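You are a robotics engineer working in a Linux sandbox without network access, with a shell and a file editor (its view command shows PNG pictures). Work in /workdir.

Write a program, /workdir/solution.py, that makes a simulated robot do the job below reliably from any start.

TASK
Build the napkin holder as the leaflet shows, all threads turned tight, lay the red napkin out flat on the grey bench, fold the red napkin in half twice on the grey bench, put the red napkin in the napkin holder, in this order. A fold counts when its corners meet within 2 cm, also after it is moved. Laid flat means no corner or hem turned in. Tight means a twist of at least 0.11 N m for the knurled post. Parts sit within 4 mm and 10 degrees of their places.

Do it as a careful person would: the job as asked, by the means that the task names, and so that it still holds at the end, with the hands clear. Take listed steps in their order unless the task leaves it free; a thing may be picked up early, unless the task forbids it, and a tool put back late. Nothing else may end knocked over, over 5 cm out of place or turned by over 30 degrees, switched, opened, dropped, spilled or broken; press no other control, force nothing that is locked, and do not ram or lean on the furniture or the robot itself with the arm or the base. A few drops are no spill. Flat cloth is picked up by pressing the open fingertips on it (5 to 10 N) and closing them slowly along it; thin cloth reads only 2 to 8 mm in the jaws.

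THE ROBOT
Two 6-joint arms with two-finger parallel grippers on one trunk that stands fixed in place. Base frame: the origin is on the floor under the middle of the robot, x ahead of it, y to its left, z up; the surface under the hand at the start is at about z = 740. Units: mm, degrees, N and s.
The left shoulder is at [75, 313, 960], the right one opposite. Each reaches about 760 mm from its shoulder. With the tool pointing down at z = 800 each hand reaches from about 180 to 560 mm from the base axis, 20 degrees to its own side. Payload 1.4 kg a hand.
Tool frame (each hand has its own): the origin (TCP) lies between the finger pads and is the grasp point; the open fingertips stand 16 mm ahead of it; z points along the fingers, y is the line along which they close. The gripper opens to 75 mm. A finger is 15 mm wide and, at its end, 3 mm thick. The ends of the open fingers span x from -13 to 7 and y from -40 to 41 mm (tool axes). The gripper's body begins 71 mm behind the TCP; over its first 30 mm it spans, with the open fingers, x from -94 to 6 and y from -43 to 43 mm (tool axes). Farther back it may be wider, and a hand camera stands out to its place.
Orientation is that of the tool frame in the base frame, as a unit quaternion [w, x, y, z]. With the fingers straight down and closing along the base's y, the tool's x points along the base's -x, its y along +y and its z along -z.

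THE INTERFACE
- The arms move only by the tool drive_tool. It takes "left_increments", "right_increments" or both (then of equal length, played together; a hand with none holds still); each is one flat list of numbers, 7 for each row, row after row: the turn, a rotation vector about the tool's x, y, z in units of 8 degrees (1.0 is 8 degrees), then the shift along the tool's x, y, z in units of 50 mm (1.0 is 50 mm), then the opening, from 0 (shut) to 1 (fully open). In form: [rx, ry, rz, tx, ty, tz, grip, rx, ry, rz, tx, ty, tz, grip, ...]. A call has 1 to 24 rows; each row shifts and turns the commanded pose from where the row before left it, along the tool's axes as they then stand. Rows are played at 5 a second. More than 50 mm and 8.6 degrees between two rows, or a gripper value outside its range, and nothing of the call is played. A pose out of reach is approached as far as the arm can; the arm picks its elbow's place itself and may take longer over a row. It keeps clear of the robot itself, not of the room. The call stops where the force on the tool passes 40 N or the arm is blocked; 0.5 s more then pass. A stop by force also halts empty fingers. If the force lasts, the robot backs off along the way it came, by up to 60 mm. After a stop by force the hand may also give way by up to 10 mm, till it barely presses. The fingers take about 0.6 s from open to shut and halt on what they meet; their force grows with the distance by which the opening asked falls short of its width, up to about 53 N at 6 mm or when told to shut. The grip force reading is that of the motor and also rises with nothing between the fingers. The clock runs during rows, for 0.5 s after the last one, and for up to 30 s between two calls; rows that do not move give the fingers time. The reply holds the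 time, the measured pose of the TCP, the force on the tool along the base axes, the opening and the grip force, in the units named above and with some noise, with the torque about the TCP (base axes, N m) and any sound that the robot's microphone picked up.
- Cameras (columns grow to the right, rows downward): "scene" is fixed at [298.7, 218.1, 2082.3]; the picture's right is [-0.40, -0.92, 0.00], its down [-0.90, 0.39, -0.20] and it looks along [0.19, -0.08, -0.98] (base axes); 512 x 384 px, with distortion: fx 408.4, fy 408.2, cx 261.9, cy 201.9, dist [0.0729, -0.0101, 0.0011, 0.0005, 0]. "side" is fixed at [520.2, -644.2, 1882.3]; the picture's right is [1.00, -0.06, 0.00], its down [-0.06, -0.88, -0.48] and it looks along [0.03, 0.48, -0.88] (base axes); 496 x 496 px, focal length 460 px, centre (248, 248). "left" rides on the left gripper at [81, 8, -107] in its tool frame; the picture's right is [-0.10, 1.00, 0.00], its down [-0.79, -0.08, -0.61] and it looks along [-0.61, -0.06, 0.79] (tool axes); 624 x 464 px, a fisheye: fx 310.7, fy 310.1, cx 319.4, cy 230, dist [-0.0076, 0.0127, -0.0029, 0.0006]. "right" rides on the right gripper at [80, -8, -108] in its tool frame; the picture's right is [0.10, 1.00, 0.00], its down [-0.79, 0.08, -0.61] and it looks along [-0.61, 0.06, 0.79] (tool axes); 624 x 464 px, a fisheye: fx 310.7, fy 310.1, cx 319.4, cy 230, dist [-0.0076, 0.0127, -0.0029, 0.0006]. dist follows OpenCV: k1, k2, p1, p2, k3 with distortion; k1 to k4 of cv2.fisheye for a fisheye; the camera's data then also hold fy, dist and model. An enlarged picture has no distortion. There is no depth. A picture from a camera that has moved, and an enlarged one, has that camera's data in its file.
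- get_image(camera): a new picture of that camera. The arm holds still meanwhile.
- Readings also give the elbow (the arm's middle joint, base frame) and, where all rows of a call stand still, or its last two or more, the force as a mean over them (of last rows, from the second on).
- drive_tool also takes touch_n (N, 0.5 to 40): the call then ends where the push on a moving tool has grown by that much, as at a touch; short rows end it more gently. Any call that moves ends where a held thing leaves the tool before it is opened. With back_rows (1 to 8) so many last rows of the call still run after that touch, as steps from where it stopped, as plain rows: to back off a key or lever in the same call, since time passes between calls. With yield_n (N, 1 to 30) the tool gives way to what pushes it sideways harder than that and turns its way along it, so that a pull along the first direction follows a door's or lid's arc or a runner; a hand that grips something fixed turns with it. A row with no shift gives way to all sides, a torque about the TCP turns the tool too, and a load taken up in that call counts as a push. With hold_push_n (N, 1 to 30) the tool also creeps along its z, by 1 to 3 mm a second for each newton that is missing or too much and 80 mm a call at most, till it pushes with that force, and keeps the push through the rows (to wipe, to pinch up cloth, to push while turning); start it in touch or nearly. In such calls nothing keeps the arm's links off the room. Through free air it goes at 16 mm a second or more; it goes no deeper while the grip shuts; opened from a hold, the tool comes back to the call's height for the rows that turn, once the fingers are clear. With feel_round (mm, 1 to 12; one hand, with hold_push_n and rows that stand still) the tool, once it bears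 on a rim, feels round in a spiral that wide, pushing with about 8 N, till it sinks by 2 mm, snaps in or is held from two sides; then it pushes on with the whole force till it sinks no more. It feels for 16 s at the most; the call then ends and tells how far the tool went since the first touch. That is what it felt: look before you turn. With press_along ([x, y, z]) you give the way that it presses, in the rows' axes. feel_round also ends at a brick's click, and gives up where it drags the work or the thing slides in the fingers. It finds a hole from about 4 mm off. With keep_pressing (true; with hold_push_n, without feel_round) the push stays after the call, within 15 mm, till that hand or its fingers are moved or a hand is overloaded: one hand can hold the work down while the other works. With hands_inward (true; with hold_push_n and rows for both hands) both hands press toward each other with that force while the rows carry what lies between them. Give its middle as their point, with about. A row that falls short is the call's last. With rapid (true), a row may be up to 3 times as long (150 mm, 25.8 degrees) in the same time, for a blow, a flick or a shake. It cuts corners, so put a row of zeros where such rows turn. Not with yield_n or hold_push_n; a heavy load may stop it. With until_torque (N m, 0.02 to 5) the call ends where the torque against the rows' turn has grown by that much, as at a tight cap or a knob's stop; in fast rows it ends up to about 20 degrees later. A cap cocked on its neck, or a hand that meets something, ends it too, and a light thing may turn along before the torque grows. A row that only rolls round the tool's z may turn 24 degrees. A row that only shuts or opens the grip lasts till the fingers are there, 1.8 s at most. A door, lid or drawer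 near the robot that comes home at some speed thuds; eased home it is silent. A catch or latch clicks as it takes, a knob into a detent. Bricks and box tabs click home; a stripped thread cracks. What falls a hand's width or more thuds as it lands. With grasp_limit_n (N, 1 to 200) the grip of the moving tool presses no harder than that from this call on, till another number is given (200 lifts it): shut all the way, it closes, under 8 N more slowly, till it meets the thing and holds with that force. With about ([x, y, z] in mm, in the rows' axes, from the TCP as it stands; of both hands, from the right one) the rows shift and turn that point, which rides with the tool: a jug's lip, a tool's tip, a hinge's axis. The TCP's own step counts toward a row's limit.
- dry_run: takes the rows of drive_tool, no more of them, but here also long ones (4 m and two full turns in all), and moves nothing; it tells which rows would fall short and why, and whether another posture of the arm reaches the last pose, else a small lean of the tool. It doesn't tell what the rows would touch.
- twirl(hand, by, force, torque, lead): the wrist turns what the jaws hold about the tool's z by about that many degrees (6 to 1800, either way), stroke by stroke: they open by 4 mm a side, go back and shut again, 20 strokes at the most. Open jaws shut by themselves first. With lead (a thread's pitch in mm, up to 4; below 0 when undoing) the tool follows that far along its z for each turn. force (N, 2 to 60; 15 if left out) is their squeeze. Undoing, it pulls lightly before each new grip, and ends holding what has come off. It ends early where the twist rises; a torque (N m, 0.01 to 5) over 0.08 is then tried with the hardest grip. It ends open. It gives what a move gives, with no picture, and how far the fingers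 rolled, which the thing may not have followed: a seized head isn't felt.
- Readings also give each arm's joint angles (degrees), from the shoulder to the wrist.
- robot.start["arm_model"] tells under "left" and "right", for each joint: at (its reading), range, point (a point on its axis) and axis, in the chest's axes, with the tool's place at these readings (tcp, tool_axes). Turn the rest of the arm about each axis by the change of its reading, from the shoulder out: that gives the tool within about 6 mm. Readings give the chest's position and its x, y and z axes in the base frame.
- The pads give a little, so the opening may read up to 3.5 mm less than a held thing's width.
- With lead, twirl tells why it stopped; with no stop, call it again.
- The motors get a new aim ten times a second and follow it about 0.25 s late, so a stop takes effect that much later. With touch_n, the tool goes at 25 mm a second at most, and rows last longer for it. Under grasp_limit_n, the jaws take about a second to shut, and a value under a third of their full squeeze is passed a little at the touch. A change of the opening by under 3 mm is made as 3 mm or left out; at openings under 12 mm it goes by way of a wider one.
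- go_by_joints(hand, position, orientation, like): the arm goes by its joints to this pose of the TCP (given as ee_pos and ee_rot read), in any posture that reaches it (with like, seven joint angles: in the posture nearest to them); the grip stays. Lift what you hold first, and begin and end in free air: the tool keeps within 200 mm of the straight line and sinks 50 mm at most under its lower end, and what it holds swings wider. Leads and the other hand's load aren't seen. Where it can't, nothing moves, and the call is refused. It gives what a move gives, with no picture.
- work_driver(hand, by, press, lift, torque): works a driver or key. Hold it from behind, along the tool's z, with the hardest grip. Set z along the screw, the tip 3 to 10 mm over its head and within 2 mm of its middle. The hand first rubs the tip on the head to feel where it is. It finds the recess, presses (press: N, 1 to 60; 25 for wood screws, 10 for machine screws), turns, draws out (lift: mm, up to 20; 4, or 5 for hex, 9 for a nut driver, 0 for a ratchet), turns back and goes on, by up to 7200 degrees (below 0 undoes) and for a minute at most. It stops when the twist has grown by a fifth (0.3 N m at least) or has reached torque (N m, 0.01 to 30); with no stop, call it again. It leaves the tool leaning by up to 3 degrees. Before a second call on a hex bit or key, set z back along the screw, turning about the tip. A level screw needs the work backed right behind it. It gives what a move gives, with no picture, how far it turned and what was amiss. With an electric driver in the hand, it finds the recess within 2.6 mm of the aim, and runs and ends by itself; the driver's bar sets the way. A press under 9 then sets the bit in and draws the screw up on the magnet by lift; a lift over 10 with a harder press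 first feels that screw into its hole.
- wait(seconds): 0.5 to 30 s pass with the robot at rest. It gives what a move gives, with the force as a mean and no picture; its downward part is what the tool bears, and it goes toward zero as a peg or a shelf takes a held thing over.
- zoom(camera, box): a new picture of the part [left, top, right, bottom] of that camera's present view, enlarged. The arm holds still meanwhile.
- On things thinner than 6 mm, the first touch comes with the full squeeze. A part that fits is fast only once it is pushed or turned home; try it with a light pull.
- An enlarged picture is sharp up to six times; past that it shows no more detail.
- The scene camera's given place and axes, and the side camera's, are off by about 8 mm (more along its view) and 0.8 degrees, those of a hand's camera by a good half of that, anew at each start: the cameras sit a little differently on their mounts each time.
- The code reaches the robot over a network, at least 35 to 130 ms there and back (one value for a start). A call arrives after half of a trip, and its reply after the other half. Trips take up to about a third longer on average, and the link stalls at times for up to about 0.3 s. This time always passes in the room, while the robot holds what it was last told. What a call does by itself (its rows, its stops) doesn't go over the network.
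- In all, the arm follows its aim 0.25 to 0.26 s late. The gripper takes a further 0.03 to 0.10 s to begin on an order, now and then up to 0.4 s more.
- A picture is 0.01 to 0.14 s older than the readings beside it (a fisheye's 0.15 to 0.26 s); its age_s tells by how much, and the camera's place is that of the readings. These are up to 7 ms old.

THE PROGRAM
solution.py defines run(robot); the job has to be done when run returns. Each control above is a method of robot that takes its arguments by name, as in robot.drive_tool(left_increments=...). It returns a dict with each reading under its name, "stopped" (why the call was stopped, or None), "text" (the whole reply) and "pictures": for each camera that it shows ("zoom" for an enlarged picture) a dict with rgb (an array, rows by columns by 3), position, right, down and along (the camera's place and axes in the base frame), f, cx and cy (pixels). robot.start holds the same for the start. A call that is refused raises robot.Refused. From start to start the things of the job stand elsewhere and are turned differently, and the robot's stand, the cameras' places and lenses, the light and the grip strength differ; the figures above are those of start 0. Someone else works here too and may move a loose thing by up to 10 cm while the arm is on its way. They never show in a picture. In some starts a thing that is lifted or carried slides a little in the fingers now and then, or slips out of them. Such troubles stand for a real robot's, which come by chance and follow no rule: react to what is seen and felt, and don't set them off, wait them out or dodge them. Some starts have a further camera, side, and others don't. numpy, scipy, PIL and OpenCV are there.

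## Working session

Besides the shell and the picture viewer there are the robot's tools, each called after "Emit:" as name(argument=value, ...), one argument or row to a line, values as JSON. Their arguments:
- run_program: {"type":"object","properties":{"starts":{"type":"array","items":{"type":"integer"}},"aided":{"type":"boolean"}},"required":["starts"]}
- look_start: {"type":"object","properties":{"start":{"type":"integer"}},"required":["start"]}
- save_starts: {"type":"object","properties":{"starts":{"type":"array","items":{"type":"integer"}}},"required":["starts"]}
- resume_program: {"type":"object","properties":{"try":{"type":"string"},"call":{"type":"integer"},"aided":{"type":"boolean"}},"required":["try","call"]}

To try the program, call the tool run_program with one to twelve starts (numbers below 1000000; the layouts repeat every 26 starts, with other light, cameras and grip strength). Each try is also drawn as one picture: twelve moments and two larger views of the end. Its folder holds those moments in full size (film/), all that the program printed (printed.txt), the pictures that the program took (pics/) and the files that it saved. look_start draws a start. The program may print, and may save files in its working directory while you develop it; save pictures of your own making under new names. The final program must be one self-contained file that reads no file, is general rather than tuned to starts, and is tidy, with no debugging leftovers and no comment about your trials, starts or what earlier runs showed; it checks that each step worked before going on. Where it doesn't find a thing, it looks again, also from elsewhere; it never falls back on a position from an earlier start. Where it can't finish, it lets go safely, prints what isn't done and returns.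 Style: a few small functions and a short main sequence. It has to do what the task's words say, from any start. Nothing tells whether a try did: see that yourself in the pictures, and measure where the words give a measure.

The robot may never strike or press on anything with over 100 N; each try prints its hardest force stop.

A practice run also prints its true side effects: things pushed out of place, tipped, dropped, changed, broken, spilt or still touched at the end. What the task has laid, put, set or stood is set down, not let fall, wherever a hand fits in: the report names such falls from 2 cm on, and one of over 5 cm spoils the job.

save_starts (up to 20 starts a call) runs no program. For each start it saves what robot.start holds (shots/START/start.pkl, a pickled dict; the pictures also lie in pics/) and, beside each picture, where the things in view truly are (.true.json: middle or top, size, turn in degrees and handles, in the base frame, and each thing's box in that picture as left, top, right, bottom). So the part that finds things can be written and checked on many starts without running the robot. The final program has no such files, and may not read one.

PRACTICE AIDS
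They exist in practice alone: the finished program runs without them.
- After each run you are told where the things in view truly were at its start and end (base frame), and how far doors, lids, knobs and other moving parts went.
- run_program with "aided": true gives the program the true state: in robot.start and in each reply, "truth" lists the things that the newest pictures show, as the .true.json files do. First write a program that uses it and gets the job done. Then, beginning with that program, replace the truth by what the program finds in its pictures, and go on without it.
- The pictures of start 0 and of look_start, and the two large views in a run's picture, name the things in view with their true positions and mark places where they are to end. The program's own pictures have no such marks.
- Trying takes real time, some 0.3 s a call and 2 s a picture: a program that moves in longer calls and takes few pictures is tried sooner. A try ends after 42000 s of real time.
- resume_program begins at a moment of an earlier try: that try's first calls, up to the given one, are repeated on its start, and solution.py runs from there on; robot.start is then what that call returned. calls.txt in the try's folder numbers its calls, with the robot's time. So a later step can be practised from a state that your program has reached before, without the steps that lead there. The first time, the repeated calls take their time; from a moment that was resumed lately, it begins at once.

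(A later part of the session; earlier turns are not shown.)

```bash
cd /workdir && cat tests/fold4.py | head -24; cat >> tests/cloth_common.py <<'E'
tag = ['']
def snap(room, name, cams):
    for cam in cams:
        if cam == 'side' and cam not in room.rig.robot.start['pictures'] and not getattr(room, 'side', True): continue
        try: v = room.rig.picture(cam) if cam == 'side' else getattr(room.rig, cam).picture()
        except Exception: continue
        v.truth = things(room.rig, 'red napkin'); v.off = room.off; v.hands = [(h.pose, h.width) for h in room.rig.hands]; keep(v, f'{tag[0]}_{name}_{cam}')
def offs(d, tc):
    """corners in the frame of the drape's end, rounded"""
    return carry(inv(d.end), tc).round().astype(int).tolist() if len(tc) else None
def tcs(room):
    t = things(room.rig, 'red napkin'); return np.array(t[0]['own_corners']) + room.off if t else np.zeros((0, 3))
def watch_hang(d):
    if tag[0][:1] in 'fs': snap(d.room, 'hang', ['side']); print('   hang', offs(d, tcs(d.room)))
def watch_down(d):
    if tag[0][:1] in 'fs': snap(d.room, 'down', ['side']); print('   down', offs(d, tcs(d.room)))
def pair_gaps(tc): return sorted(gaps(tc))
def folds(room, c, story):
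    room.mishaps = 0; tag[0] = 'f1'
    d = plan_fold(room, c, False); mark(c, d); d.play(c)
    c = look(room, 'f1'); story.append(f'f1 {pair_gaps(c.tc)[:2]} {c.rectangle()[1].round()}'); print('   laid', offs(d, c.tc))
    plan_turn(room, c).play(c)
    c = look(room, 't'); story.append(f't {pair_gaps(c.tc)[:2]}'); tag[0] = 'f2'
    d = plan_fold(room, c, True); mark(c, d); d.play(c)
    c = look(room, 'f2'); story.append(f'f2 {pair_gaps(c.tc)[-1]} {c.rectangle()[1].round()}'); print('   laid', offs(d, c.tc))
    return c
def stow_test(room, c, story, k, opened, into=None):
    tag[0] = f's{k}'; held = unit(c.tc.mean(0)[:2] - c.centre) * (1 if opened else -1)
    d = plan_stow(room, c, held, flat_pose(390, 0, 0, CLOTH_Z) if into is None else into); mark(c, d); d.play(c)
    c = look(room, f's{k}'); story.append(f'{"O" if opened else "C"} {pair_gaps(c.tc)[-1]} {c.rectangle()[1].round()}'); print('   laid', offs(d, c.tc))
    return c
E
cat > tests/stow1.py <<'E'
@guard
def run(robot):
    room, _ = restore(robot, '059_start3', 64); relink(room); story = []
    try:
        c = look(room, 'r0'); print(flat_corners(c), [t.true for t in c.tips])
        c = folds(room, c, story)
        for k in range(4): c = stow_test(room, c, story, k, k % 2 == 0)
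    finally: say(' | '.join(story))
E
python3 build.py tests/cloth_common.py tests/stow1.py && ./py dev/foldplan.py 2>&1 | tail -8 | cut -c1-200; cat dev/foldplan.py
```

```text
def pair_gaps(tc):
    return sorted(gaps(tc))
@guard
def run(robot):
    room = unbuilt(robot); story = []; neat = False
    try:
        for k in range(8):
            c = look(room, f'r{k}'); story.append(f'{c.open}')
            if flat_corners(c) is not None: story.append('FLAT'); break
            if k == 7: return
            try:
                d = plan_spread(room, c, not neat or c.share > 0.8); mark(c, d); neat = d.pull is HEM_PULL
                story.append(('N' if neat else 'r') + str(len(d.grips))); d.play(c)
            except Mishap as e:
                print(e); story.append(f'[{str(e)[:22]}]'); room.mishaps += 1
        room.mishaps = 0
        d = plan_fold(room, c, False); mark(c, d); d.play(c)
        c = look(room, 'f1'); story.append(f'f1 {pair_gaps(c.tc)[:2]} {c.rectangle()[1].round()}')
        plan_turn(room, c).play(c)
        c = look(room, 't'); story.append(f't {pair_gaps(c.tc)[:2]} {c.rectangle()[1].round()}')
        d = plan_fold(room, c, True); mark(c, d); d.play(c)
        c = look(room, 'f2'); story.append(f'f2 {pair_gaps(c.tc)} {c.rectangle()[1].round()}')
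    finally: say(' '.join(story))
17: flat [430. 170.] | f1 5 [378. 180.] | turn 1 -60 [400. 120.] m22 l[10, 10, 10] r[10, 10, 10] | f2 19 [327. 140.] l[20, 29, 36] r[20, 44, 36] 4s
19: flat [400. 100.] | f1 6 [388. 120.] | turn 1 45 [390. 120.] m29 l[0, 0, 0] r[0, 0, 2] | f2 inf [317. 110.]  5s
20: flat [450.   0.] | f1 2 [388. -10.] | turn 0 45 [410. -20.] m22 l[0, 0, 0] r[0, 0, 0] | f2 16 [317.   0.] l[10, 24, 31] r[30, 37, 41] 5s
21: flat [410.   0.] | f1 2 [388.   0.] | turn 0 -60 [390.  50.] m12 l[0, 0, 0] r[0, 0, 0] | f2 16 [317.   0.] l[30, 37, 41] r[10, 24, 31] 6s
22: flat [460.  60.] | f1 3 [388.  70.] | turn 1 45 [420.  70.] m32 l[0, 0, 0] r[0, 0, 2] | f2 16 [317.   0.] l[10, 24, 31] r[30, 37, 41] 4s
23: flat [400.  50.] | f1 3 [388.  70.] | turn 1 60 [400.  60.] m21 l[0, 0, 0] r[0, 0, 2] | f2 15 [317.  70.] l[20, 29, 36] r[20, 34, 36] 5s
24: flat [460.  40.] | f1 4 [398.  80.] | turn 0 45 [420.  50.] m31 l[0, 0, 0] r[0, 0, 0] | f2 17 [317.   0.] l[20, 29, 36] r[20, 29, 36] 4s
25: flat [520.  70.] | f1 5 [418.  60.] | turn 3 45 [480.  70.] m28 l[0, 0, 0] r[20, 20, 22] | f2 18 [347.   0.] l[10, 32, 31] r[30, 37, 41] 3s
from built import *
import lib,sys,time
lib.print=lambda *a,**k:None
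class Fake:
    def __init__(s,T,size): s.T,s.size=T,np.array(size,float)
    def rectangle(s): return s.T,s.size
def mp(cloth,middle,inward,inset): return Pinch(middle+inset*inward, square_to(inward)*np.sign(square_to(inward)[0]))
lib.middle_pinch=mp
def L(d): return ' '.join(f"{h.name[0]}{[round(float(np.degrees(np.arccos(-p[2,2])))) for p in d.tools(h,*g,d.span)[0][[0,6,-1]]]}" for h,g in d.grips.items())
def widened(i):
    room=built(i); room.heap=[]
    if lane(room,room.holder)<LANE:
        for p in room.parts: p.fast=False
        parts=room.parts; ob=room.obstacles; room.obstacles=lambda without=(): ob(parts)
        g,by=plan_drag(room); room.obstacles=ob
        for p in room.parts: p.fast=True
        place_holder(room,dragged(room.holder,at(room.holder@g),by))
    return room
if __name__=='__main__':
  for i in [int(a) for a in sys.argv[1:]] or sorted(set(BUILT)-{3}):
    room=widened(i); t=time.time(); T=free_place(room,(NAPKIN,NAPKIN),heading(room.bench[:,0]),(410,20)); out=f'{i}: flat {at(T)[:2].round()}'
    try:
        d=plan_fold(room,Fake(T,(368,369)),False); S=d.end@shift(163-92); out+=f' | f1 {d.cost:.0f} {at(S)[:2].round()}'
        s=plan_turn(room,Fake(S,(184,368))); S=s.stops[-1]; out+=f' | turn {s.cost:.0f} {heading(S[:,0]):.0f} {at(S)[:2].round()} m{min(bench_room(room,carry(p,box((-92,92),(-184,184),(0,))),99).min() for p in s.stops):.0f} {L(s)}'
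        d=plan_fold(room,Fake(S,(184,368)),True); out+=f' | f2 {d.cost:.0f} {at(d.end)[:2].round()} {L(d)}'
    except Mishap as e: out+=f' {e}'
    print(out, f'{time.time()-t:.0f}s')
```

Emit:
resume_program(
  try="059_start3",
  call=64,
  aided=true,
)

```text
start 3: the program ran to its end; ended at 278 s after 105 calls; force stops 0; side effects: none; picture: runs/064_start3/film.png
truly, at the start (base frame, mm): napkin holder middle [508.0, -368.0, 752.0], turned 42.0 degrees; name plate middle [340.0, 391.0, 769.0], turned -103.0 degrees; wire rail middle [527.0, 383.0, 778.0], turned -103.0 degrees; knurled post middle [647.0, 407.0, 751.0], turned 43.0 degrees; wire rail middle [510.0, 315.0, 778.0], turned -103.0 degrees; knurled post middle [386.0, 378.0, 760.0], turned -58.0 degrees; red napkin middle [506.0, -6.0, 759.0], its own corners [[539.0, 16.0, 741.0], [593.0, -76.0, 742.0], [491.0, -103.0, 741.0], [377.0, 105.0, 741.0]], 24% lying open; grey bench top [648.0, -20.0, 740.0], turned -90.0 degrees; napkin holder top [508.0, -368.0, 752.0], turned 42.0 degrees; rail board middle [465.0, 361.0, 755.0], turned -103.0 degrees
truly, at the end (base frame, mm): napkin holder middle [508.0, -368.0, 752.0], turned 42.0 degrees; name plate middle [340.0, 391.0, 769.0], turned -103.0 degrees; wire rail middle [527.0, 383.0, 778.0], turned -103.0 degrees; knurled post middle [647.0, 407.0, 751.0], turned 43.0 degrees; wire rail middle [510.0, 315.0, 778.0], turned -103.0 degrees; knurled post middle [386.0, 378.0, 760.0], turned -58.0 degrees; red napkin middle [417.0, -26.0, 749.0], its own corners [[476.0, -25.0, 740.0], [541.0, -4.0, 745.0], [494.0, 84.0, 741.0], [489.0, 78.0, 741.0]], 29% lying open; grey bench top [648.0, -20.0, 740.0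], turned -90.0 degrees; napkin holder top [508.0, -368.0, 752.0], turned 42.0 degrees; rail board middle [465.0, 361.0, 755.0], turned -103.0 degrees; teal t-shirt middle [882.0, 150.0, 781.0], its own corners (two of the hem, then the upper outer ends) [[838.0, 14.0, 742.0], [863.0, 150.0, 741.0], [959.0, 64.0, 743.0], [803.0, 80.0, 741.0]], the middle of its top edge [891.0, 289.0, 749.0], 13% lying open
f1 [6, 9] [190. 382.] | t [6, 8] | f2 110 [213. 237.]
EXC Mishap('a pinch did not take') ['run:2675', 'stow_test:2665', 'play:2269', 'pinch_up:2356']
```

```bash
cd /workdir && cut -c1-200 runs/064_start3/log.txt | grep -v "^  File\|^    [a-z]" | head -70; ./py dev/pick.py 064 4 380 3/r0@ 3/f1_hang_side 3/f1_down_side 3/f1@ 3/t@ 3/f2_hang_side 3/f2_down_side 3/f2@
```

```text
[checkpoint r0: call 66]
r0 open 0.98 share 0.99: sim 107 real 1 call 66
[[ 266.  -143.9]
 [ 643.2 -154.9]
 [ 643.   224. ]
 [ 288.6  231.9]] [0.8794710344692818, 0.8478216014570141, 0.45284170003682644, 0.782675967333051]
   plan 3 [('left', [461.0, 215.0], 89, [0, 22, 30]), ('right', [454.0, -137.0], -91, [0, 24, 30])] [317.  40. 742.]
   seen left [-2  3] 0.9821546 0.7696220930232558
   seen right [-1 -1] 0.9827886 0.7683502906976745
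   before left [-1.2  1.7]
   before right [ 0.  -0.4]
   pinched 1.5 [('left', 2.4), ('right', 2.4)]
   after left 1.5 15.7
   after right 0.1 17.8
   lift None [2.4, 2.0]
   hang [[233, 192, 32], [256, -180, 30], [259, -189, 32], [257, 183, 34]]
   pull None
   down None [2.4, 2.0]
   down [[166, 192, 2], [172, -181, -1], [175, -187, -1], [170, 186, 7]]
[checkpoint f1: call 96]
f1 open 0.5 share 0.50: sim 153 real 133 call 96
   laid [[166, 192, 2], [172, -181, -1], [174, -187, -1], [170, 186, 7]]
   turn 45 [430.  40. 742.] 1.0416666666666667 15.756379754636491
   turn -45 [430.  50. 742.] 0.0 22.67255001554451
   turn 60 [440.  10. 742.] 2.366863905325444 15.756379754636264
   turn -60 [440.  60. 742.] 0.591715976331361 16.368404406224094
   turn 75 [440. -30. 742.] 5.358394094828793 15.535071072890561
   turn -75 [440.  90. 742.] 4.733727810650888 14.84000068890714
[checkpoint t: call 106]
t open 0.51 share 0.50: sim 184 real 183 call 106
   plan 21 [('left', [482.0, 75.0], 35, [0, 29, 30]), ('right', [357.0, -10.0], -145, [40, 45, 48])] [317.   0. 742.]
   seen left [-1  3] 0.9879582 0.81982421875
   seen right [4 5] 0.8889938 0.95220947265625
   before left [-1.2 -0.2]
   before right [ 0.8 -5.2]
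   [119 stopped] stopped in row 4 (left hand): the held thing left the tool; the commanded pose is now the measured one
   pinched 1.5 [('left', 1.7), ('right', 2.7)]
   after left -0.4 13.8
   after right 2.8 14.6
   lift None [1.7, 2.4]
   hang [[202, -7, -1], [274, -6, 2], [265, 100, 34], [234, 86, 29]]
   pull None
   down None [1.7, 2.7]
   down [[154, -26, -2], [219, -5, 3], [173, 82, -1], [167, 77, -1]]
[checkpoint f2: call 137]
f2 open 0.29 share 0.29: sim 236 real 383 call 137
   laid [[154, -26, -2], [219, -5, 3], [172, 83, -1], [167, 77, -1]]
   stow [999, 999, 11, 999, 5, 999, 6, 999]
   plan 5 [('left', [520.0, 71.0], 127, [10, 33, 10])] [442.  52. 742.]
   seen left [-2 -2] 0.97003347 0.8392333984375
   pinched 1.5 [('left', 0.0)]
   seen left [1 2] 0.96828175 0.8380126953125
   pinched 3.0 [('left', 0.0)]
   seen left [-1  3] 0.9702134 0.83856201171875
   pinched 0.0 [('left', 0.0)]
f1 [6, 9] [190. 382.] | t [6, 8] | f2 110 [213. 237.]
Traceback (most recent call last):
<run_path>.Mishap: a pinch did not take

EXC Mishap('a pinch did not take') ['run:2675', 'stow_test:2665', 'play:2269', 'pinch_up:2356']
```

View /workdir/a.png

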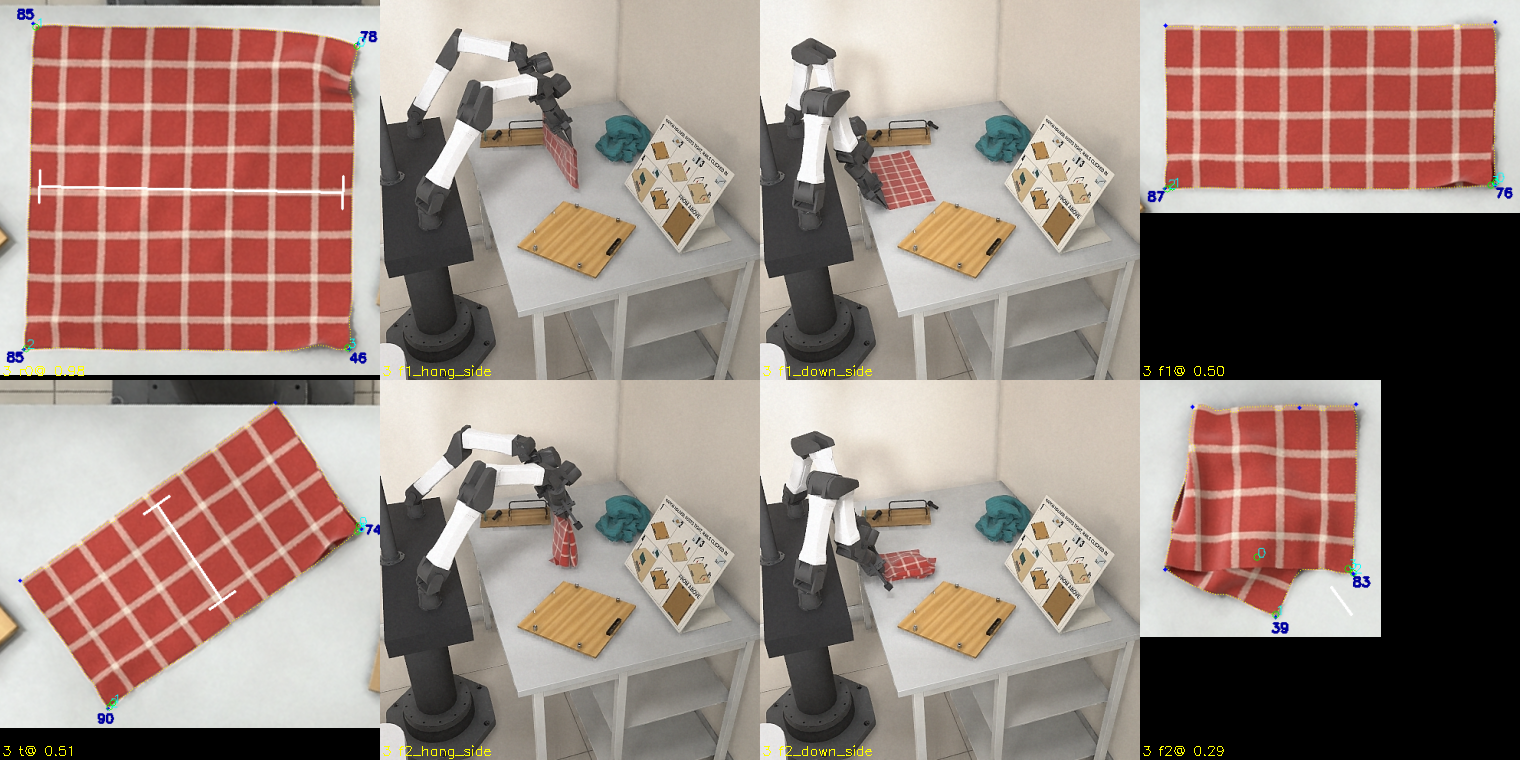

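```bash
cd /workdir && cat dev/pinchtrace.py; ./py - <<'E'
from util import *
for run,a,b in (('064_start3',106-64,130-64),):
    C=calls(run); last=None
    for n in range(a,b):
        name,k,r=C[n]; t=[t for t in r.get('truth',[]) if t['name']=='red napkin']
        tc=np.array(t[0]['own_corners']) if t else None
        if last is None: last=tc
        u=np.array([np.cos(np.radians(125)),np.sin(np.radians(125)),0])
        print(n+64,name[:5],len(k.get('left_increments',[]))//7,r.get('left_grip_width'),r.get('right_grip_width'),np.round(r.get('left_ee_pos',0)),np.round(r.get('left_wrist_force',0)),None if tc is None else ((tc-last)@u).round())
E
```

```text
# pinchtrace.py RUN ck first last : true fingertip poses per call; rectified hand pictures
from pv import *
run,ck,a,b=sys.argv[1],*map(int,sys.argv[2:5])
room=loadck(run,ck); room=room[0] if isinstance(room,tuple) else room; C=calls(run); ims=[]
for n in range(a,b+1):
    name,args,r=C[n]
    if 'left_ee_pos' not in r: continue
    out=f'{n} {name[:5]} {max([len(v)//7 for k,v in args.items() if k.endswith("ments")] or [0])}'
    for h in room.rig.hands:
        h.update(r); T=h.pose; out+=f' | {carry(T,(0,0,16)).round(1)} tilt {np.degrees(np.arcsin(T[2,1]*np.sign(T[0,1]))):.1f} w{h.width} F{h.force.round()}'
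    t=[t for t in r.get('truth',[]) if t['name']=='red napkin']
    print(out)
    if name=='get_image' and args['camera'] in('left','right'):
        h=getattr(room.rig,args['camera']); v=h.mounted(View(r['pictures'][args['camera']]))
        im=cv2.resize(rect(v),None,fx=2,fy=2,interpolation=cv2.INTER_CUBIC)
        for k in (-150,-100,-50,0,50,100,150): cv2.line(im,(360+2*k,0),(360+2*k,280),(0,255,255),1)
        cv2.putText(im,f'{n} {h.name} u={v.tool[:2,1].round(1)}',(2,275),0,.45,(255,255,0),1); ims.append(im)
while len(ims)%2: ims.append(ims[0]*0)
save('/workdir/a.png',np.vstack([np.hstack(ims[i:i+2]) for i in range(0,len(ims),2)]))
106 zoom 0 None None 0 0 [0. 0. 0. 0.]
107 drive 21 42.2 0.0 [484.  79. 797.] [-3.  2.  0.] [0. 0. 0. 0.]
108 drive 0 42.2 42.2 [484.  79. 797.] [-1.  1.  0.] [0. 0. 0. 0.]
109 drive 3 42.2 42.2 [485.  79. 758.] [-6.  5.  2.] [0. 0. 0. 0.]
110 drive 1 42.2 42.2 [486.  80. 759.] [ 2. -2. -0.] [0. 0. 0. 0.]
111 get_i 0 None None 0 0 [0. 0. 0. 0.]
112 get_i 0 None None 0 0 [0. 0. 0. 0.]
113 drive 1 42.2 42.2 [486.  80. 759.] [-1. -1. -0.] [0. 0. 0. 0.]
114 drive 1 42.2 42.2 [486.  82. 760.] [ 1. -2. -1.] [1. 0. 0. 0.]
115 drive 1 42.2 42.2 [486.  82. 762.] [-2.  1. -1.] [1. 0. 0. 1.]
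116 get_i 0 None None 0 0 [1. 0. 0. 1.]
117 get_i 0 None None 0 0 [1. 0. 0. 1.]
118 drive 5 42.2 42.2 [484.  83. 756.] [ 2. -2. 13.] [2. 0. 0. 2.]
119 drive 8 20.1 20.7 [487.  85. 760.] [ 1. -1.  0.] [-1.  5.  9. -1.]
120 drive 7 1.7 2.7 [482.  84. 756.] [ 1.  1. 13.] [-4.  8. 18. -8.]
121 drive 6 1.7 2.7 [483.  82. 761.] [ 8. -6. -2.] [ -6.   9.  19. -11.]
122 get_i 0 None None 0 0 [ -6.   9.  19. -11.]
123 get_i 0 None None 0 0 [ -6.   9.  19. -11.]
124 drive 14 1.7 2.4 [555.  73. 984.] [10. -6.  5.] [-279.   55.  151. -210.]
125 drive 1 1.7 2.4 [554.  73. 958.] [ 6. -4.  2.] [-278.   51.  154. -214.]
126 wait 0 1.7 2.4 [554.  72. 958.] [ 2. -2.  0.] [-278.   51.  148. -216.]
127 get_i 0 None None 0 0 [-278.   51.  149. -214.]
128 drive 2 1.7 2.4 [556.  71. 934.] [ 3. -4.  0.] [-276.   48.  147. -211.]
129 drive 3 1.7 2.4 [375.  67. 803.] [-1. -1.  2.] [-277.   62.  174. -195.]
```

```bash
cd /workdir && grep -c "left the tool" runs/06[23]_start*/log.txt | cut -d: -f2 | tr '\n' ' '; grep -c "pinched" runs/06[23]_start*/log.txt | cut -d: -f2 | tr '\n' ' '; echo; grep -n "checkpoint\|pinched" runs/063_start24/log.txt | tail -8; ./py - <<'E'
from util import *
import re
C=calls('063_start24'); log=open('/workdir/runs/063_start24/log.txt').read()
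a=int(re.search(r'checkpoint t: call (\d+)',log)[1]); last=None
for n in range(a,a+22):
    name,k,r=C[n]; t=[t for t in r.get('truth',[]) if t['name']=='red napkin']
    tc=np.array(t[0]['own_corners']) if t else None
    if last is None:
        last=tc; d=[tc[i]-tc[0] for i in (1,2,3)]; u=unit(max(d,key=norm))
    if name[:5]=='drive': print(n,len(k.get('left_increments',[]))//7,r.get('left_grip_width'),r.get('right_grip_width'),None if tc is None else ((tc-last)@u).round(),tc[:,2], r['stopped'])
E
cat tests/pinchlab.py
```

```text
1 0 0 0 2 0 2 2 2 0 1 0 1 0 0 2 3 2 0 0 8 10 1 11 7 10 9 9 10 8 8 8 1 8 8 10 13 8 8 8 
88:[checkpoint r7: call 206]
94:   pinched 1.5 [('left', 1.9), ('right', 2.2)]
99:[checkpoint r8: call 233]
104:   pinched 1.5 [('left', 2.2), ('right', 2.1)]
108:[checkpoint f1: call 260]
116:[checkpoint t: call 270]
122:   pinched 1.5 [('left', 2.2), ('right', 1.9)]
126:[checkpoint f2: call 299]
271 14 42.1 0.0 [0. 0. 0. 0.] [741. 741. 747. 741.] None
272 0 42.1 41.9 [0. 0. 0. 0.] [741. 741. 747. 741.] None
273 3 42.1 41.9 [ 0.  0.  1. -0.] [741. 741. 747. 741.] None
274 0 42.1 41.9 [ 0.  0.  1. -0.] [741. 741. 747. 741.] None
277 1 42.1 41.9 [ 0.  0.  1. -0.] [741. 741. 747. 741.] None
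278 1 42.1 41.9 [ 0.  0.  1. -0.] [741. 741. 747. 741.] None
279 1 42.1 41.9 [ 0.  0.  0. -0.] [741. 741. 747. 741.] None
280 5 42.1 41.9 [ 0.  0.  0. -0.] [741. 741. 747. 741.] None
281 8 16.9 17.8 [ 11.  11. -15. -17.] [741. 741. 747. 741.] stopped in row 5 (right hand): the held thing left the tool; the commanded pose is now the measured one
282 6 16.9 17.8 [ 11.  11. -14. -16.] [741. 741. 747. 741.] None
283 2 2.2 1.9 [ 15.  16. -19. -21.] [741. 742. 747. 741.] None
286 12 2.2 1.9 [ 142.  111. -205. -203.] [758. 786. 777. 788.] None
287 2 2.2 1.9 [ 133.  117. -210. -208.] [741. 744. 741. 744.] None
290 2 2.2 1.9 [ 137.  112. -210. -208.] [741. 743. 741. 741.] None
291 3 2.2 1.9 [ 169.  156. -182. -179.] [741. 749. 741. 743.] None
def seen2(hand, cloth, place, off, reach=30):
    view = hand.picture()
    plan = Plan(view, CLOTH_Z, place + off[:2] - 64, place + off[:2] + 64, 1.0)
    valid = plan.seen & ~shaded(plan, view, place_balls(hand.pose, hand_balls(hand.width)[:-8]))
    points = np.dstack(np.mgrid[:128 + 2 * reach, :128 + 2 * reach]) + plan.low - reach - off[:2]
    scores = cv2.matchTemplate(cloth.read(cloth.red, points), cv2.GaussianBlur(redness(plan.logs), (0, 0), 1.5), cv2.TM_CCOEFF_NORMED, mask=np.uint8(valid))
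    best = np.unravel_index(np.nan_to_num(scores).argmax(), scores.shape)
    return off + np.r_[reach - np.array(best), 0.0], scores[best]
@guard
def run(robot):
    room = unbuilt(robot); rig = room.rig
    for k in range(4):
        c = look(room, f'r{k}'); d = plan_spread(room, c, True); mark(c, d)
        if d.pull is HEM_PULL: break
        if k == 3: return say('no pair')
        try: d.play(c)
        except Mishap as e: print(e)
    d.width, d.shifts = d.span, dict.fromkeys(d.grips, 0.0)
    base = {h: p[0] for h, p in d.paths(0, 1).items()}; pin = {h: g[1] for h, g in d.grips.items()}
    off = {h: np.zeros(3) for h in base}
    for h, t in base.items(): travel(room, h, moved(t, 45 * Z), 38)
    sweep(rig, {h: [moved(t, 4 * Z)] for h, t in base.items()}, 20)
    rng = np.random.default_rng(start_no())
    grid = [(w, p, t) for w in (26, 38, 52) for p in (5, 12) for t in (-1.5, 0, 1.5, 3)]
    order = list(rng.permutation(len(grid))); out = {h.name: [] for h in base}
    for k in order:
        w, press, tilt = grid[k]; tools = {}
        for h in base:
            off[h], sc = seen2(h, c, pin[h].place, off[h]); way = np.r_[pin[h].closing, 0]
            t = moved(base[h], off[h] + (w - 38) / 2 * way); tip = carry(t, FINGERTIPS)
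            tools[h] = moved(pose(tip) @ pose((0, 0, 0), Rotation.from_rotvec(np.cross(way, Z) * tilt, degrees=True).as_matrix()) @ pose(-tip) @ t, 4 * Z)
            print('   off', h.name, off[h][:2], round(sc, 2))
        rig.drive({h: [(t, w)] * 2 for h, t in tools.items()})
        rig.settle(tools, 1.3, 3)
        rests = {h: moved(h.aim, -6 * Z) for h in tools}; aims = {h: h.aim for h in tools}
        pressed = {h: [h.pushing(r, -s * press * Z, FINGERTIPS) for s in (0, 0.3, 0.6, 1, 1)] for h, r in rests.items()}
        rig.drive({h: [(t, w) for t in ts] for h, ts in pressed.items()})
        widths = [*np.arange(w - 5, 11, -5), 0, 0, 0]
        st = rig.drive({h: [(ts[-1] @ shift(0.6 * (i % 2)), x) for i, x in enumerate(widths)] for h, ts in pressed.items()})
        if st: rig.drive({h: [(ts[-1], 0)] * 4 for h, ts in pressed.items()})
        got = {h: h.width for h in tools}
        for h in tools: out[h.name].append((w, press, tilt, got[h], bool(st and h.name in st)))
        print('TRIAL', w, press, tilt, [got[h] for h in tools], st)
        rig.drive({h: [(ts[-1], x) for x in np.linspace(14, w + 6, 5)] + [(rests[h], w + 6), (aims[h], w + 6), (aims[h], 38)] for h, ts in pressed.items()})
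    _pk.dump(out, open('out.pkl', 'wb')); say('done', rig.reply['time'])
```

```bash
cd /workdir && cat > tests/twolab.py <<'E'
def two_lab(room, c, grid):
    rig = room.rig; d = plan_fold(room, c, True); mark(c, d)
    base = {h: p[0] for h, p in d.paths(0, 1).items()}; pin = {h: g[1] for h, g in d.grips.items()}
    for h, t in base.items(): travel(room, h, moved(t, 45 * Z), 42)
    off = {h: np.zeros(3) for h in base}; u = np.r_[pin[rig.left].closing, 0]; out = []
    sweep(rig, {h: [moved(t, 4 * Z)] for h, t in base.items()}, 20)
    for h in base: off[h] = seen_shift(h, c, pin[h].place, off[h])
    for w, press, step in grid:
        tools = {h: moved(t, off[h] + 4 * Z) for h, t in base.items()}
        rig.drive({h: [(t, w)] * 3 for h, t in tools.items()}); rig.settle(tools, 1.3, 3)
        rig.robot.get_image(camera='scene'); t0 = tcs(room); order = np.lexsort((t0[:, 2] * 0 + np.arange(4), np.sign((t0 - t0.mean(0)) @ u)))
        rests = {h: moved(h.aim, -6 * Z) for h in tools}; aims = {h: h.aim for h in tools}
        pressed = {h: [h.pushing(r, -s * press * Z, FINGERTIPS) for s in (0, 0.3, 0.6, 1, 1)] for h, r in rests.items()}
        rig.drive({h: [(t, w) for t in ts] for h, ts in pressed.items()}); F = [round(h.force[2]) for h in tools]
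        widths = [*np.arange(w - step, 11, -step), 0, 0, 0]
        st = rig.drive({h: [(ts[-1] @ shift(0.6 * (i % 2)), x) for i, x in enumerate(widths)] for h, ts in pressed.items()})
        if st: rig.drive({h: [(ts[-1], h.width)] * 2 + [(ts[-1], 0)] * 3 for h, ts in pressed.items()})
        got = [h.width for h in tools]; t1 = tcs(room)
        rig.drive({h: [(ts[-1], x) for x in np.linspace(14, w, 6)] + [(ts[-1], w), (rests[h], w), (aims[h], w), (aims[h], w)] for h, ts in pressed.items()})
        t2 = tcs(room)
        say('T', w, press, step, F, got, 'draw', ((t1 - t0) @ u)[order].round(), 'left', ((t2 - t0) @ u)[order].round(), order, 'stop' if st else '')
E
cat > tests/twolab1.py <<'E'
@guard
def run(robot):
    room, _ = restore(robot, '064_start3', 106); relink(room)
    c = look(room, 't')
    two_lab(room, c, [(42, 12, 5), (42, 22, 5), (42, 6, 5), (42, 12, 10), (42, 12, 3), (60, 12, 5), (60, 22, 5), (42, 30, 5), (42, 12, 5), (42, 22, 10), (42, 6, 3), (30, 22, 5)])
    look(room, 'end')
E
python3 build.py tests/cloth_common.py tests/twolab.py tests/twolab1.py; head -5 runs/064_start3/calls.txt; wc -l runs/064_start3/calls.txt
```

```text
1 1.4 s drive_tool
2 3.2 s drive_tool
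3 3.4 s get_image
4 5.0 s drive_tool
5 6.9 s drive_tool
169 runs/064_start3/calls.txt
```

Emit:
resume_program(
  try="064_start3",
  call=106,
  aided=true,
)

```text
start 3: the program ran to its end; ended at 416 s after 112 calls; force stops 4, the hardest at 42 N; side effects: none; picture: runs/065_start3/film.png
truly, at the start (base frame, mm): napkin holder middle [508.0, -368.0, 752.0], turned 42.0 degrees; name plate middle [340.0, 391.0, 769.0], turned -103.0 degrees; wire rail middle [527.0, 383.0, 778.0], turned -103.0 degrees; knurled post middle [647.0, 407.0, 751.0], turned 43.0 degrees; wire rail middle [510.0, 315.0, 778.0], turned -103.0 degrees; knurled post middle [386.0, 378.0, 760.0], turned -58.0 degrees; red napkin middle [506.0, -6.0, 759.0], its own corners [[539.0, 16.0, 741.0], [593.0, -76.0, 742.0], [491.0, -103.0, 741.0], [377.0, 105.0, 741.0]], 24% lying open; grey bench top [648.0, -20.0, 740.0], turned -90.0 degrees; napkin holder top [508.0, -368.0, 752.0], turned 42.0 degrees; rail board middle [465.0, 361.0, 755.0], turned -103.0 degrees
truly, at the end (base frame, mm): napkin holder middle [508.0, -368.0, 752.0], turned 42.0 degrees; name plate middle [340.0, 391.0, 769.0], turned -103.0 degrees; wire rail middle [527.0, 383.0, 778.0], turned -103.0 degrees; knurled post middle [647.0, 407.0, 751.0], turned 43.0 degrees; wire rail middle [510.0, 315.0, 778.0], turned -103.0 degrees; knurled post middle [386.0, 378.0, 760.0], turned -58.0 degrees; red napkin middle [421.0, -46.0, 744.0], its own corners [[306.0, 92.0, 745.0], [610.0, -39.0, 741.0], [601.0, -17.0, 741.0], [301.0, 92.0, 747.0]], 43% lying open; grey bench top [648.0, -20.0, 740.0], turned -90.0 degrees; napkin holder top [508.0, -368.0, 752.0], turned 42.0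 degrees; rail board middle [465.0, 361.0, 755.0], turned -103.0 degrees
T 42 12 5 [14, 16] [2.0, 2.7] draw [ 11.  16.  -9. -20.] left [ -0.   3.   1. -10.] [0 3 1 2] 
T 42 22 5 [26, 27] [4.4, 2.0] draw [  8.  12. -10. -11.] left [8. 5. 3. 0.] [0 3 1 2] 
T 42 6 5 [6, 11] [3.4, 3.1] draw [  7.   5.  -3. -15.] left [ 8.  2.  8. -2.] [0 3 1 2] 
T 42 12 10 [13, 18] [2.0, 2.7] draw [  5.   3.  -3. -12.] left [14. 12.  5. -3.] [0 3 1 2] stop
T 42 12 3 [15, 21] [2.0, 4.1] draw [ 11.  10. -11. -16.] left [-4. -6. -1. -7.] [0 3 1 2] 
T 60 12 5 [14, 20] [10.5, 2.4] draw [ 17.  18. -26. -17.] left [ -5.  -4. -10.  -1.] [0 3 1 2] 
T 60 22 5 [24, 30] [10.5, 8.8] draw [ 23.  22. -19.  -9.] left [11.  9.  3. 13.] [0 3 1 2] stop
T 42 30 5 [1, 2] [12.6, 12.6] draw [ 2.  2. -9. -7.] left [-0. -1. -5. -4.] [0 3 1 2] stop
T 42 12 5 [16, 21] [10.2, 10.2] draw [ 11.  10. -13. -12.] left [3. 2. 3. 5.] [0 3 1 2] 
T 42 22 10 [26, 32] [6.8, 9.9] draw [ 16.  18. -16. -16.] left [ 3.  5. -0.  1.] [0 3 1 2] 
T 42 6 3 [9, 15] [8.8, 3.4] draw [ 17.  17. -14. -15.] left [7. 7. 2. 1.] [0 3 1 2] 
T 30 22 5 [26, 33] [10.2, 6.1] draw [  7.   8. -10. -10.] left [3. 4. 2. 2.] [0 3 1 2]
```

```bash
cd /workdir && cat >> tests/cloth_common.py <<'E'
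def run_no(): return int(_os.getcwd().split('/')[-1].split('_')[0])
E
cat > tests/twolab2.py <<'E'
def press2(rig, hands, w, press):
    rests = {h: moved(h.aim, -6 * Z) for h in hands}
    pressed = {h: [h.pushing(r, -s * press * Z, FINGERTIPS) for s in (0, 0.3, 0.6, 1, 1)] for h, r in rests.items()}
    rig.drive({h: [(t, w) for t in ts] for h, ts in pressed.items()})
    widths = [*np.arange(w - 5, 11, -5), 0, 0]
    if rig.drive({h: [(ts[-1] @ shift(0.6 * (i % 2)), x) for i, x in enumerate(widths)] for h, ts in pressed.items()}):
        rig.drive({h: [(ts[-1], h.width)] * 2 + [(ts[-1], x) for x in np.linspace(h.width, 0, 4)[1:]] + [(ts[-1], 0)] * 2 for h, ts in pressed.items()})
    sweep(rig, {h: [r] for h, r in rests.items()}, 15)
VAR = [(42, 22, None), (42, 12, 0), (42, 12, 25), (56, 22, None), (42, 20, 25), (42, 12, 45)]
def pinch_up(room, cloth, targets):
    rig = room.rig; w, press, lift = VAR[run_no() % 6]; say('variant', w, press, lift)
    for h, (t, _) in targets.items(): travel(room, h, moved(t, 45 * Z), w)
    tools = {h: moved(t, 8 * Z) for h, (t, p) in targets.items()}
    sweep(rig, {h: [t] for h, t in tools.items()}, 20); rig.settle(tools, 2.0, 1)
    sh = {h: seen_shift(h, cloth, p.place, np.zeros(3)) for h, (t, p) in targets.items()}
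    tools = {h: moved(t, sh[h] - 4 * Z) for h, t in tools.items()}; t0 = tcs(room); u = np.r_[targets[rig.left][1].closing, 0]
    draw = lambda: ((tcs(room) - t0) @ u)[[0, 3, 1, 2]].round()
    if lift is None:
        rig.settle(tools, 1.3, 3); press2(rig, list(tools), w, press)
    else:
        rig.left.go(moved(tools[rig.left], 20 * Z)); rig.settle({rig.right: tools[rig.right]}, 1.3, 3); press2(rig, [rig.right], 42, 12)
        if lift: rig.right.nudge(lift * Z, 15)
        say('  first', draw()); snap(room, 'pre', ['left'])
        rig.left.go(tools[rig.left], 10); rig.settle({rig.left: tools[rig.left]}, 1.3, 3); press2(rig, [rig.left], w, press)
    say('  draw', draw(), [h.width for h in rig.hands], [np.round(off_middle(h, cloth, p, 20), 1) for h, (t, p) in targets.items()])
    snap(room, 'pinch', ['left'])
    sweep(rig, {h: [moved(t, sh[h] + 50 * Z)] for h, (t, p) in targets.items()}, 20); snap(room, 'up', ['left'])
    return sh
@guard
def run(robot):
    room, _ = restore(robot, '064_start3', 106); relink(room)
    c = look(room, 't'); tag[0] = 'f2'
    d = plan_fold(room, c, True); mark(c, d); d.play(c)
    c = look(room, 'f2'); say(f'f2 {pair_gaps(c.tc)[-1]} {c.rectangle()[1].round()}', offs(d, c.tc))
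E
python3 build.py tests/cloth_common.py tests/twolab2.py
```

```text
(no output)
```

Emit:
resume_program(
  try="064_start3",
  call=106,
  aided=true,
)

```text
start 3: the program ran to its end; ended at 236 s after 32 calls; force stops 0; side effects: none; picture: runs/066_start3/film.png
truly, at the start (base frame, mm): napkin holder middle [508.0, -368.0, 752.0], turned 42.0 degrees; name plate middle [340.0, 391.0, 769.0], turned -103.0 degrees; wire rail middle [527.0, 383.0, 778.0], turned -103.0 degrees; knurled post middle [647.0, 407.0, 751.0], turned 43.0 degrees; wire rail middle [510.0, 315.0, 778.0], turned -103.0 degrees; knurled post middle [386.0, 378.0, 760.0], turned -58.0 degrees; red napkin middle [506.0, -6.0, 759.0], its own corners [[539.0, 16.0, 741.0], [593.0, -76.0, 742.0], [491.0, -103.0, 741.0], [377.0, 105.0, 741.0]], 24% lying open; grey bench top [648.0, -20.0, 740.0], turned -90.0 degrees; napkin holder top [508.0, -368.0, 752.0], turned 42.0 degrees; rail board middle [465.0, 361.0, 755.0], turned -103.0 degrees
truly, at the end (base frame, mm): napkin holder middle [508.0, -368.0, 752.0], turned 42.0 degrees; name plate middle [340.0, 391.0, 769.0], turned -103.0 degrees; wire rail middle [527.0, 383.0, 778.0], turned -103.0 degrees; knurled post middle [647.0, 407.0, 751.0], turned 43.0 degrees; wire rail middle [510.0, 315.0, 778.0], turned -103.0 degrees; knurled post middle [386.0, 378.0, 760.0], turned -58.0 degrees; red napkin middle [433.0, -31.0, 747.0], its own corners [[523.0, 16.0, 741.0], [533.0, -169.0, 743.0], [494.0, 107.0, 741.0], [493.0, 104.0, 741.0]], 35% lying open; grey bench top [648.0, -20.0, 740.0], turned -90.0 degrees; napkin holder top [508.0, -368.0, 752.0], turned 42.0 degrees; rail board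 middle [465.0, 361.0, 755.0], turned -103.0 degrees
variant 42 22 None
  draw [  8.  16.  -8. -17.] [2.0, 2.4] [array([ 1.1, 16.3]), array([ 3.7, 12.9])]
f2 279 [229. 280.] [[201, 15, -1], [211, -170, 1], [172, 106, -1], [171, 103, -1]]
```

Emit:
resume_program(
  try="064_start3",
  call=106,
  aided=true,
)

```text
start 3: the program ran to its end; ended at 250 s after 41 calls; force stops 0; side effects: none; picture: runs/067_start3/film.png
truly, at the start (base frame, mm): napkin holder middle [508.0, -368.0, 752.0], turned 42.0 degrees; name plate middle [340.0, 391.0, 769.0], turned -103.0 degrees; wire rail middle [527.0, 383.0, 778.0], turned -103.0 degrees; knurled post middle [647.0, 407.0, 751.0], turned 43.0 degrees; wire rail middle [510.0, 315.0, 778.0], turned -103.0 degrees; knurled post middle [386.0, 378.0, 760.0], turned -58.0 degrees; red napkin middle [506.0, -6.0, 759.0], its own corners [[539.0, 16.0, 741.0], [593.0, -76.0, 742.0], [491.0, -103.0, 741.0], [377.0, 105.0, 741.0]], 24% lying open; grey bench top [648.0, -20.0, 740.0], turned -90.0 degrees; napkin holder top [508.0, -368.0, 752.0], turned 42.0 degrees; rail board middle [465.0, 361.0, 755.0], turned -103.0 degrees
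truly, at the end (base frame, mm): napkin holder middle [508.0, -368.0, 752.0], turned 42.0 degrees; name plate middle [340.0, 391.0, 769.0], turned -103.0 degrees; wire rail middle [527.0, 383.0, 778.0], turned -103.0 degrees; knurled post middle [647.0, 407.0, 751.0], turned 43.0 degrees; wire rail middle [510.0, 315.0, 778.0], turned -103.0 degrees; knurled post middle [386.0, 378.0, 760.0], turned -58.0 degrees; red napkin middle [431.0, -23.0, 748.0], its own corners [[476.0, -13.0, 740.0], [566.0, -94.0, 744.0], [498.0, 101.0, 742.0], [495.0, 100.0, 741.0]], 34% lying open; grey bench top [648.0, -20.0, 740.0], turned -90.0 degrees; napkin holder top [508.0, -368.0, 752.0], turned 42.0 degrees; rail board middle [465.0, 361.0, 755.0], turned -103.0 degrees
variant 42 12 0
  first [-1. -2. -0. -0.]
  draw [  1.  12.  -6. -20.] [2.0, 2.4] [array([-0.1, 15.9]), array([ 5. , 12.6])]
f2 207 [250. 268.] [[154, -14, -2], [244, -95, 2], [176, 100, 0], [173, 99, -1]]
```

Emit:
resume_program(
  try="064_start3",
  call=106,
  aided=true,
)

```text
start 3: the program ran to its end; ended at 251 s after 42 calls; force stops 0; side effects: none; picture: runs/068_start3/film.png
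truly, at the start (base frame, mm): napkin holder middle [508.0, -368.0, 752.0], turned 42.0 degrees; name plate middle [340.0, 391.0, 769.0], turned -103.0 degrees; wire rail middle [527.0, 383.0, 778.0], turned -103.0 degrees; knurled post middle [647.0, 407.0, 751.0], turned 43.0 degrees; wire rail middle [510.0, 315.0, 778.0], turned -103.0 degrees; knurled post middle [386.0, 378.0, 760.0], turned -58.0 degrees; red napkin middle [506.0, -6.0, 759.0], its own corners [[539.0, 16.0, 741.0], [593.0, -76.0, 742.0], [491.0, -103.0, 741.0], [377.0, 105.0, 741.0]], 24% lying open; grey bench top [648.0, -20.0, 740.0], turned -90.0 degrees; napkin holder top [508.0, -368.0, 752.0], turned 42.0 degrees; rail board middle [465.0, 361.0, 755.0], turned -103.0 degrees
truly, at the end (base frame, mm): napkin holder middle [508.0, -368.0, 752.0], turned 42.0 degrees; name plate middle [340.0, 391.0, 769.0], turned -103.0 degrees; wire rail middle [527.0, 383.0, 778.0], turned -103.0 degrees; knurled post middle [647.0, 407.0, 751.0], turned 43.0 degrees; wire rail middle [510.0, 315.0, 778.0], turned -103.0 degrees; knurled post middle [386.0, 378.0, 760.0], turned -58.0 degrees; red napkin middle [431.0, -27.0, 747.0], its own corners [[548.0, 33.0, 741.0], [561.0, -29.0, 741.0], [495.0, 101.0, 741.0], [497.0, 79.0, 741.0]], 32% lying open; grey bench top [648.0, -20.0, 740.0], turned -90.0 degrees; napkin holder top [508.0, -368.0, 752.0], turned 42.0 degrees; rail board middle [465.0, 361.0, 755.0], turned -103.0 degrees
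variant 42 12 25
  first [ 7.  7. -4. -4.]
  draw [ 19.  18. -17. -17.] [2.0, 1.7] [array([ 0.2, 17.7]), array([ 3.3, 13.9])]
f2 146 [235. 246.] [[226, 32, -1], [239, -30, -1], [173, 100, -1], [175, 78, -1]]
```

Emit:
resume_program(
  try="064_start3",
  call=106,
  aided=true,
)

```text
start 3: the program ran to its end; ended at 230 s after 32 calls; force stops 0; side effects: none; picture: runs/069_start3/film.png
truly, at the start (base frame, mm): napkin holder middle [508.0, -368.0, 752.0], turned 42.0 degrees; name plate middle [340.0, 391.0, 769.0], turned -103.0 degrees; wire rail middle [527.0, 383.0, 778.0], turned -103.0 degrees; knurled post middle [647.0, 407.0, 751.0], turned 43.0 degrees; wire rail middle [510.0, 315.0, 778.0], turned -103.0 degrees; knurled post middle [386.0, 378.0, 760.0], turned -58.0 degrees; red napkin middle [506.0, -6.0, 759.0], its own corners [[539.0, 16.0, 741.0], [593.0, -76.0, 742.0], [491.0, -103.0, 741.0], [377.0, 105.0, 741.0]], 24% lying open; grey bench top [648.0, -20.0, 740.0], turned -90.0 degrees; napkin holder top [508.0, -368.0, 752.0], turned 42.0 degrees; rail board middle [465.0, 361.0, 755.0], turned -103.0 degrees
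truly, at the end (base frame, mm): napkin holder middle [508.0, -368.0, 752.0], turned 42.0 degrees; name plate middle [340.0, 391.0, 769.0], turned -103.0 degrees; wire rail middle [527.0, 383.0, 778.0], turned -103.0 degrees; knurled post middle [647.0, 407.0, 751.0], turned 43.0 degrees; wire rail middle [510.0, 315.0, 778.0], turned -103.0 degrees; knurled post middle [386.0, 378.0, 760.0], turned -58.0 degrees; red napkin middle [408.0, 18.0, 744.0], its own corners [[501.0, 102.0, 741.0], [498.0, 102.0, 744.0], [477.0, 126.0, 741.0], [475.0, 116.0, 741.0]], 27% lying open; grey bench top [648.0, -20.0, 740.0], turned -90.0 degrees; napkin holder top [508.0, -368.0, 752.0], turned 42.0 degrees; rail board middle [465.0, 361.0, 755.0], turned -103.0 degrees
variant 56 22 None
  draw [ 23.  36. -17. -37.] [2.4, 2.7] [array([ 0.4, 34.1]), array([ 7.2, 18.4])]
f2 34 [198. 199.] [[179, 101, -1], [176, 101, 2], [155, 125, -1], [153, 115, -1]]
```

```bash
cd /workdir && ./py - <<'E'
from vc import *
def T(r,n,size=380):
    tile=np.zeros((300,size,3),np.uint8)
    if not os.path.exists(f'/workdir/runs/{r}_start3/{n}.png'): return tile
    im=np.array(Image.open(f'/workdir/runs/{r}_start3/{n}.png').convert('RGB'))
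    if 'side' in n: im=im[90:330,110:414]
    k=min(size/im.shape[1],300/im.shape[0]); im=cv2.resize(im,None,fx=k,fy=k,interpolation=cv2.INTER_AREA)[:300,:size]; tile[:im.shape[0],:im.shape[1]]=im
    cv2.putText(tile,f'{r} {n}',(2,295),0,.5,(255,255,0),1); return tile
save('/workdir/a.png',np.vstack([np.hstack([T(r,n) for n in ('f2_pinch_left','f2_up_left','f2_hang_side','f2')]) for r in ('066','068','069')]))
E
grep -h "hang\|down\|lift\|stopped" runs/06[6-9]_start3/log.txt | cut -c1-150
```

```text
   lift None [2.0, 1.7]
   hang [[211, 7, 1], [218, -161, 0], [259, 104, 34], [227, 89, 31]]
   down None [2.0, 1.7]
   down [[201, 15, -1], [211, -169, 2], [173, 105, 0], [171, 103, -1]]
   lift None [2.0, 1.7]
   hang [[194, 5, -1], [277, -95, 0], [261, 91, 31], [229, 90, 31]]
   down None [2.0, 1.7]
   down [[154, -14, -2], [244, -95, 2], [176, 100, 0], [173, 99, -1]]
   lift None [2.0, 1.7]
   hang [[237, 15, -1], [270, -71, -1], [281, 94, 37], [228, 74, 33]]
   down None [2.0, 1.7]
   down [[226, 32, -1], [237, -30, -1], [173, 101, -1], [175, 78, -1]]
   lift None [2.0, 2.7]
   hang [[239, 87, 27], [257, 91, 40], [246, 120, 56], [221, 77, 44]]
   down None [2.4, 2.7]
   down [[179, 101, -1], [176, 101, 2], [154, 124, -1], [153, 115, -1]]Traceback (most recent call last):
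  File "<stdin>", line 9, in <module>
  File "<stdin>", line 4, in T
NameError: name 'os' is not defined. Did you forget to import 'os'?
```

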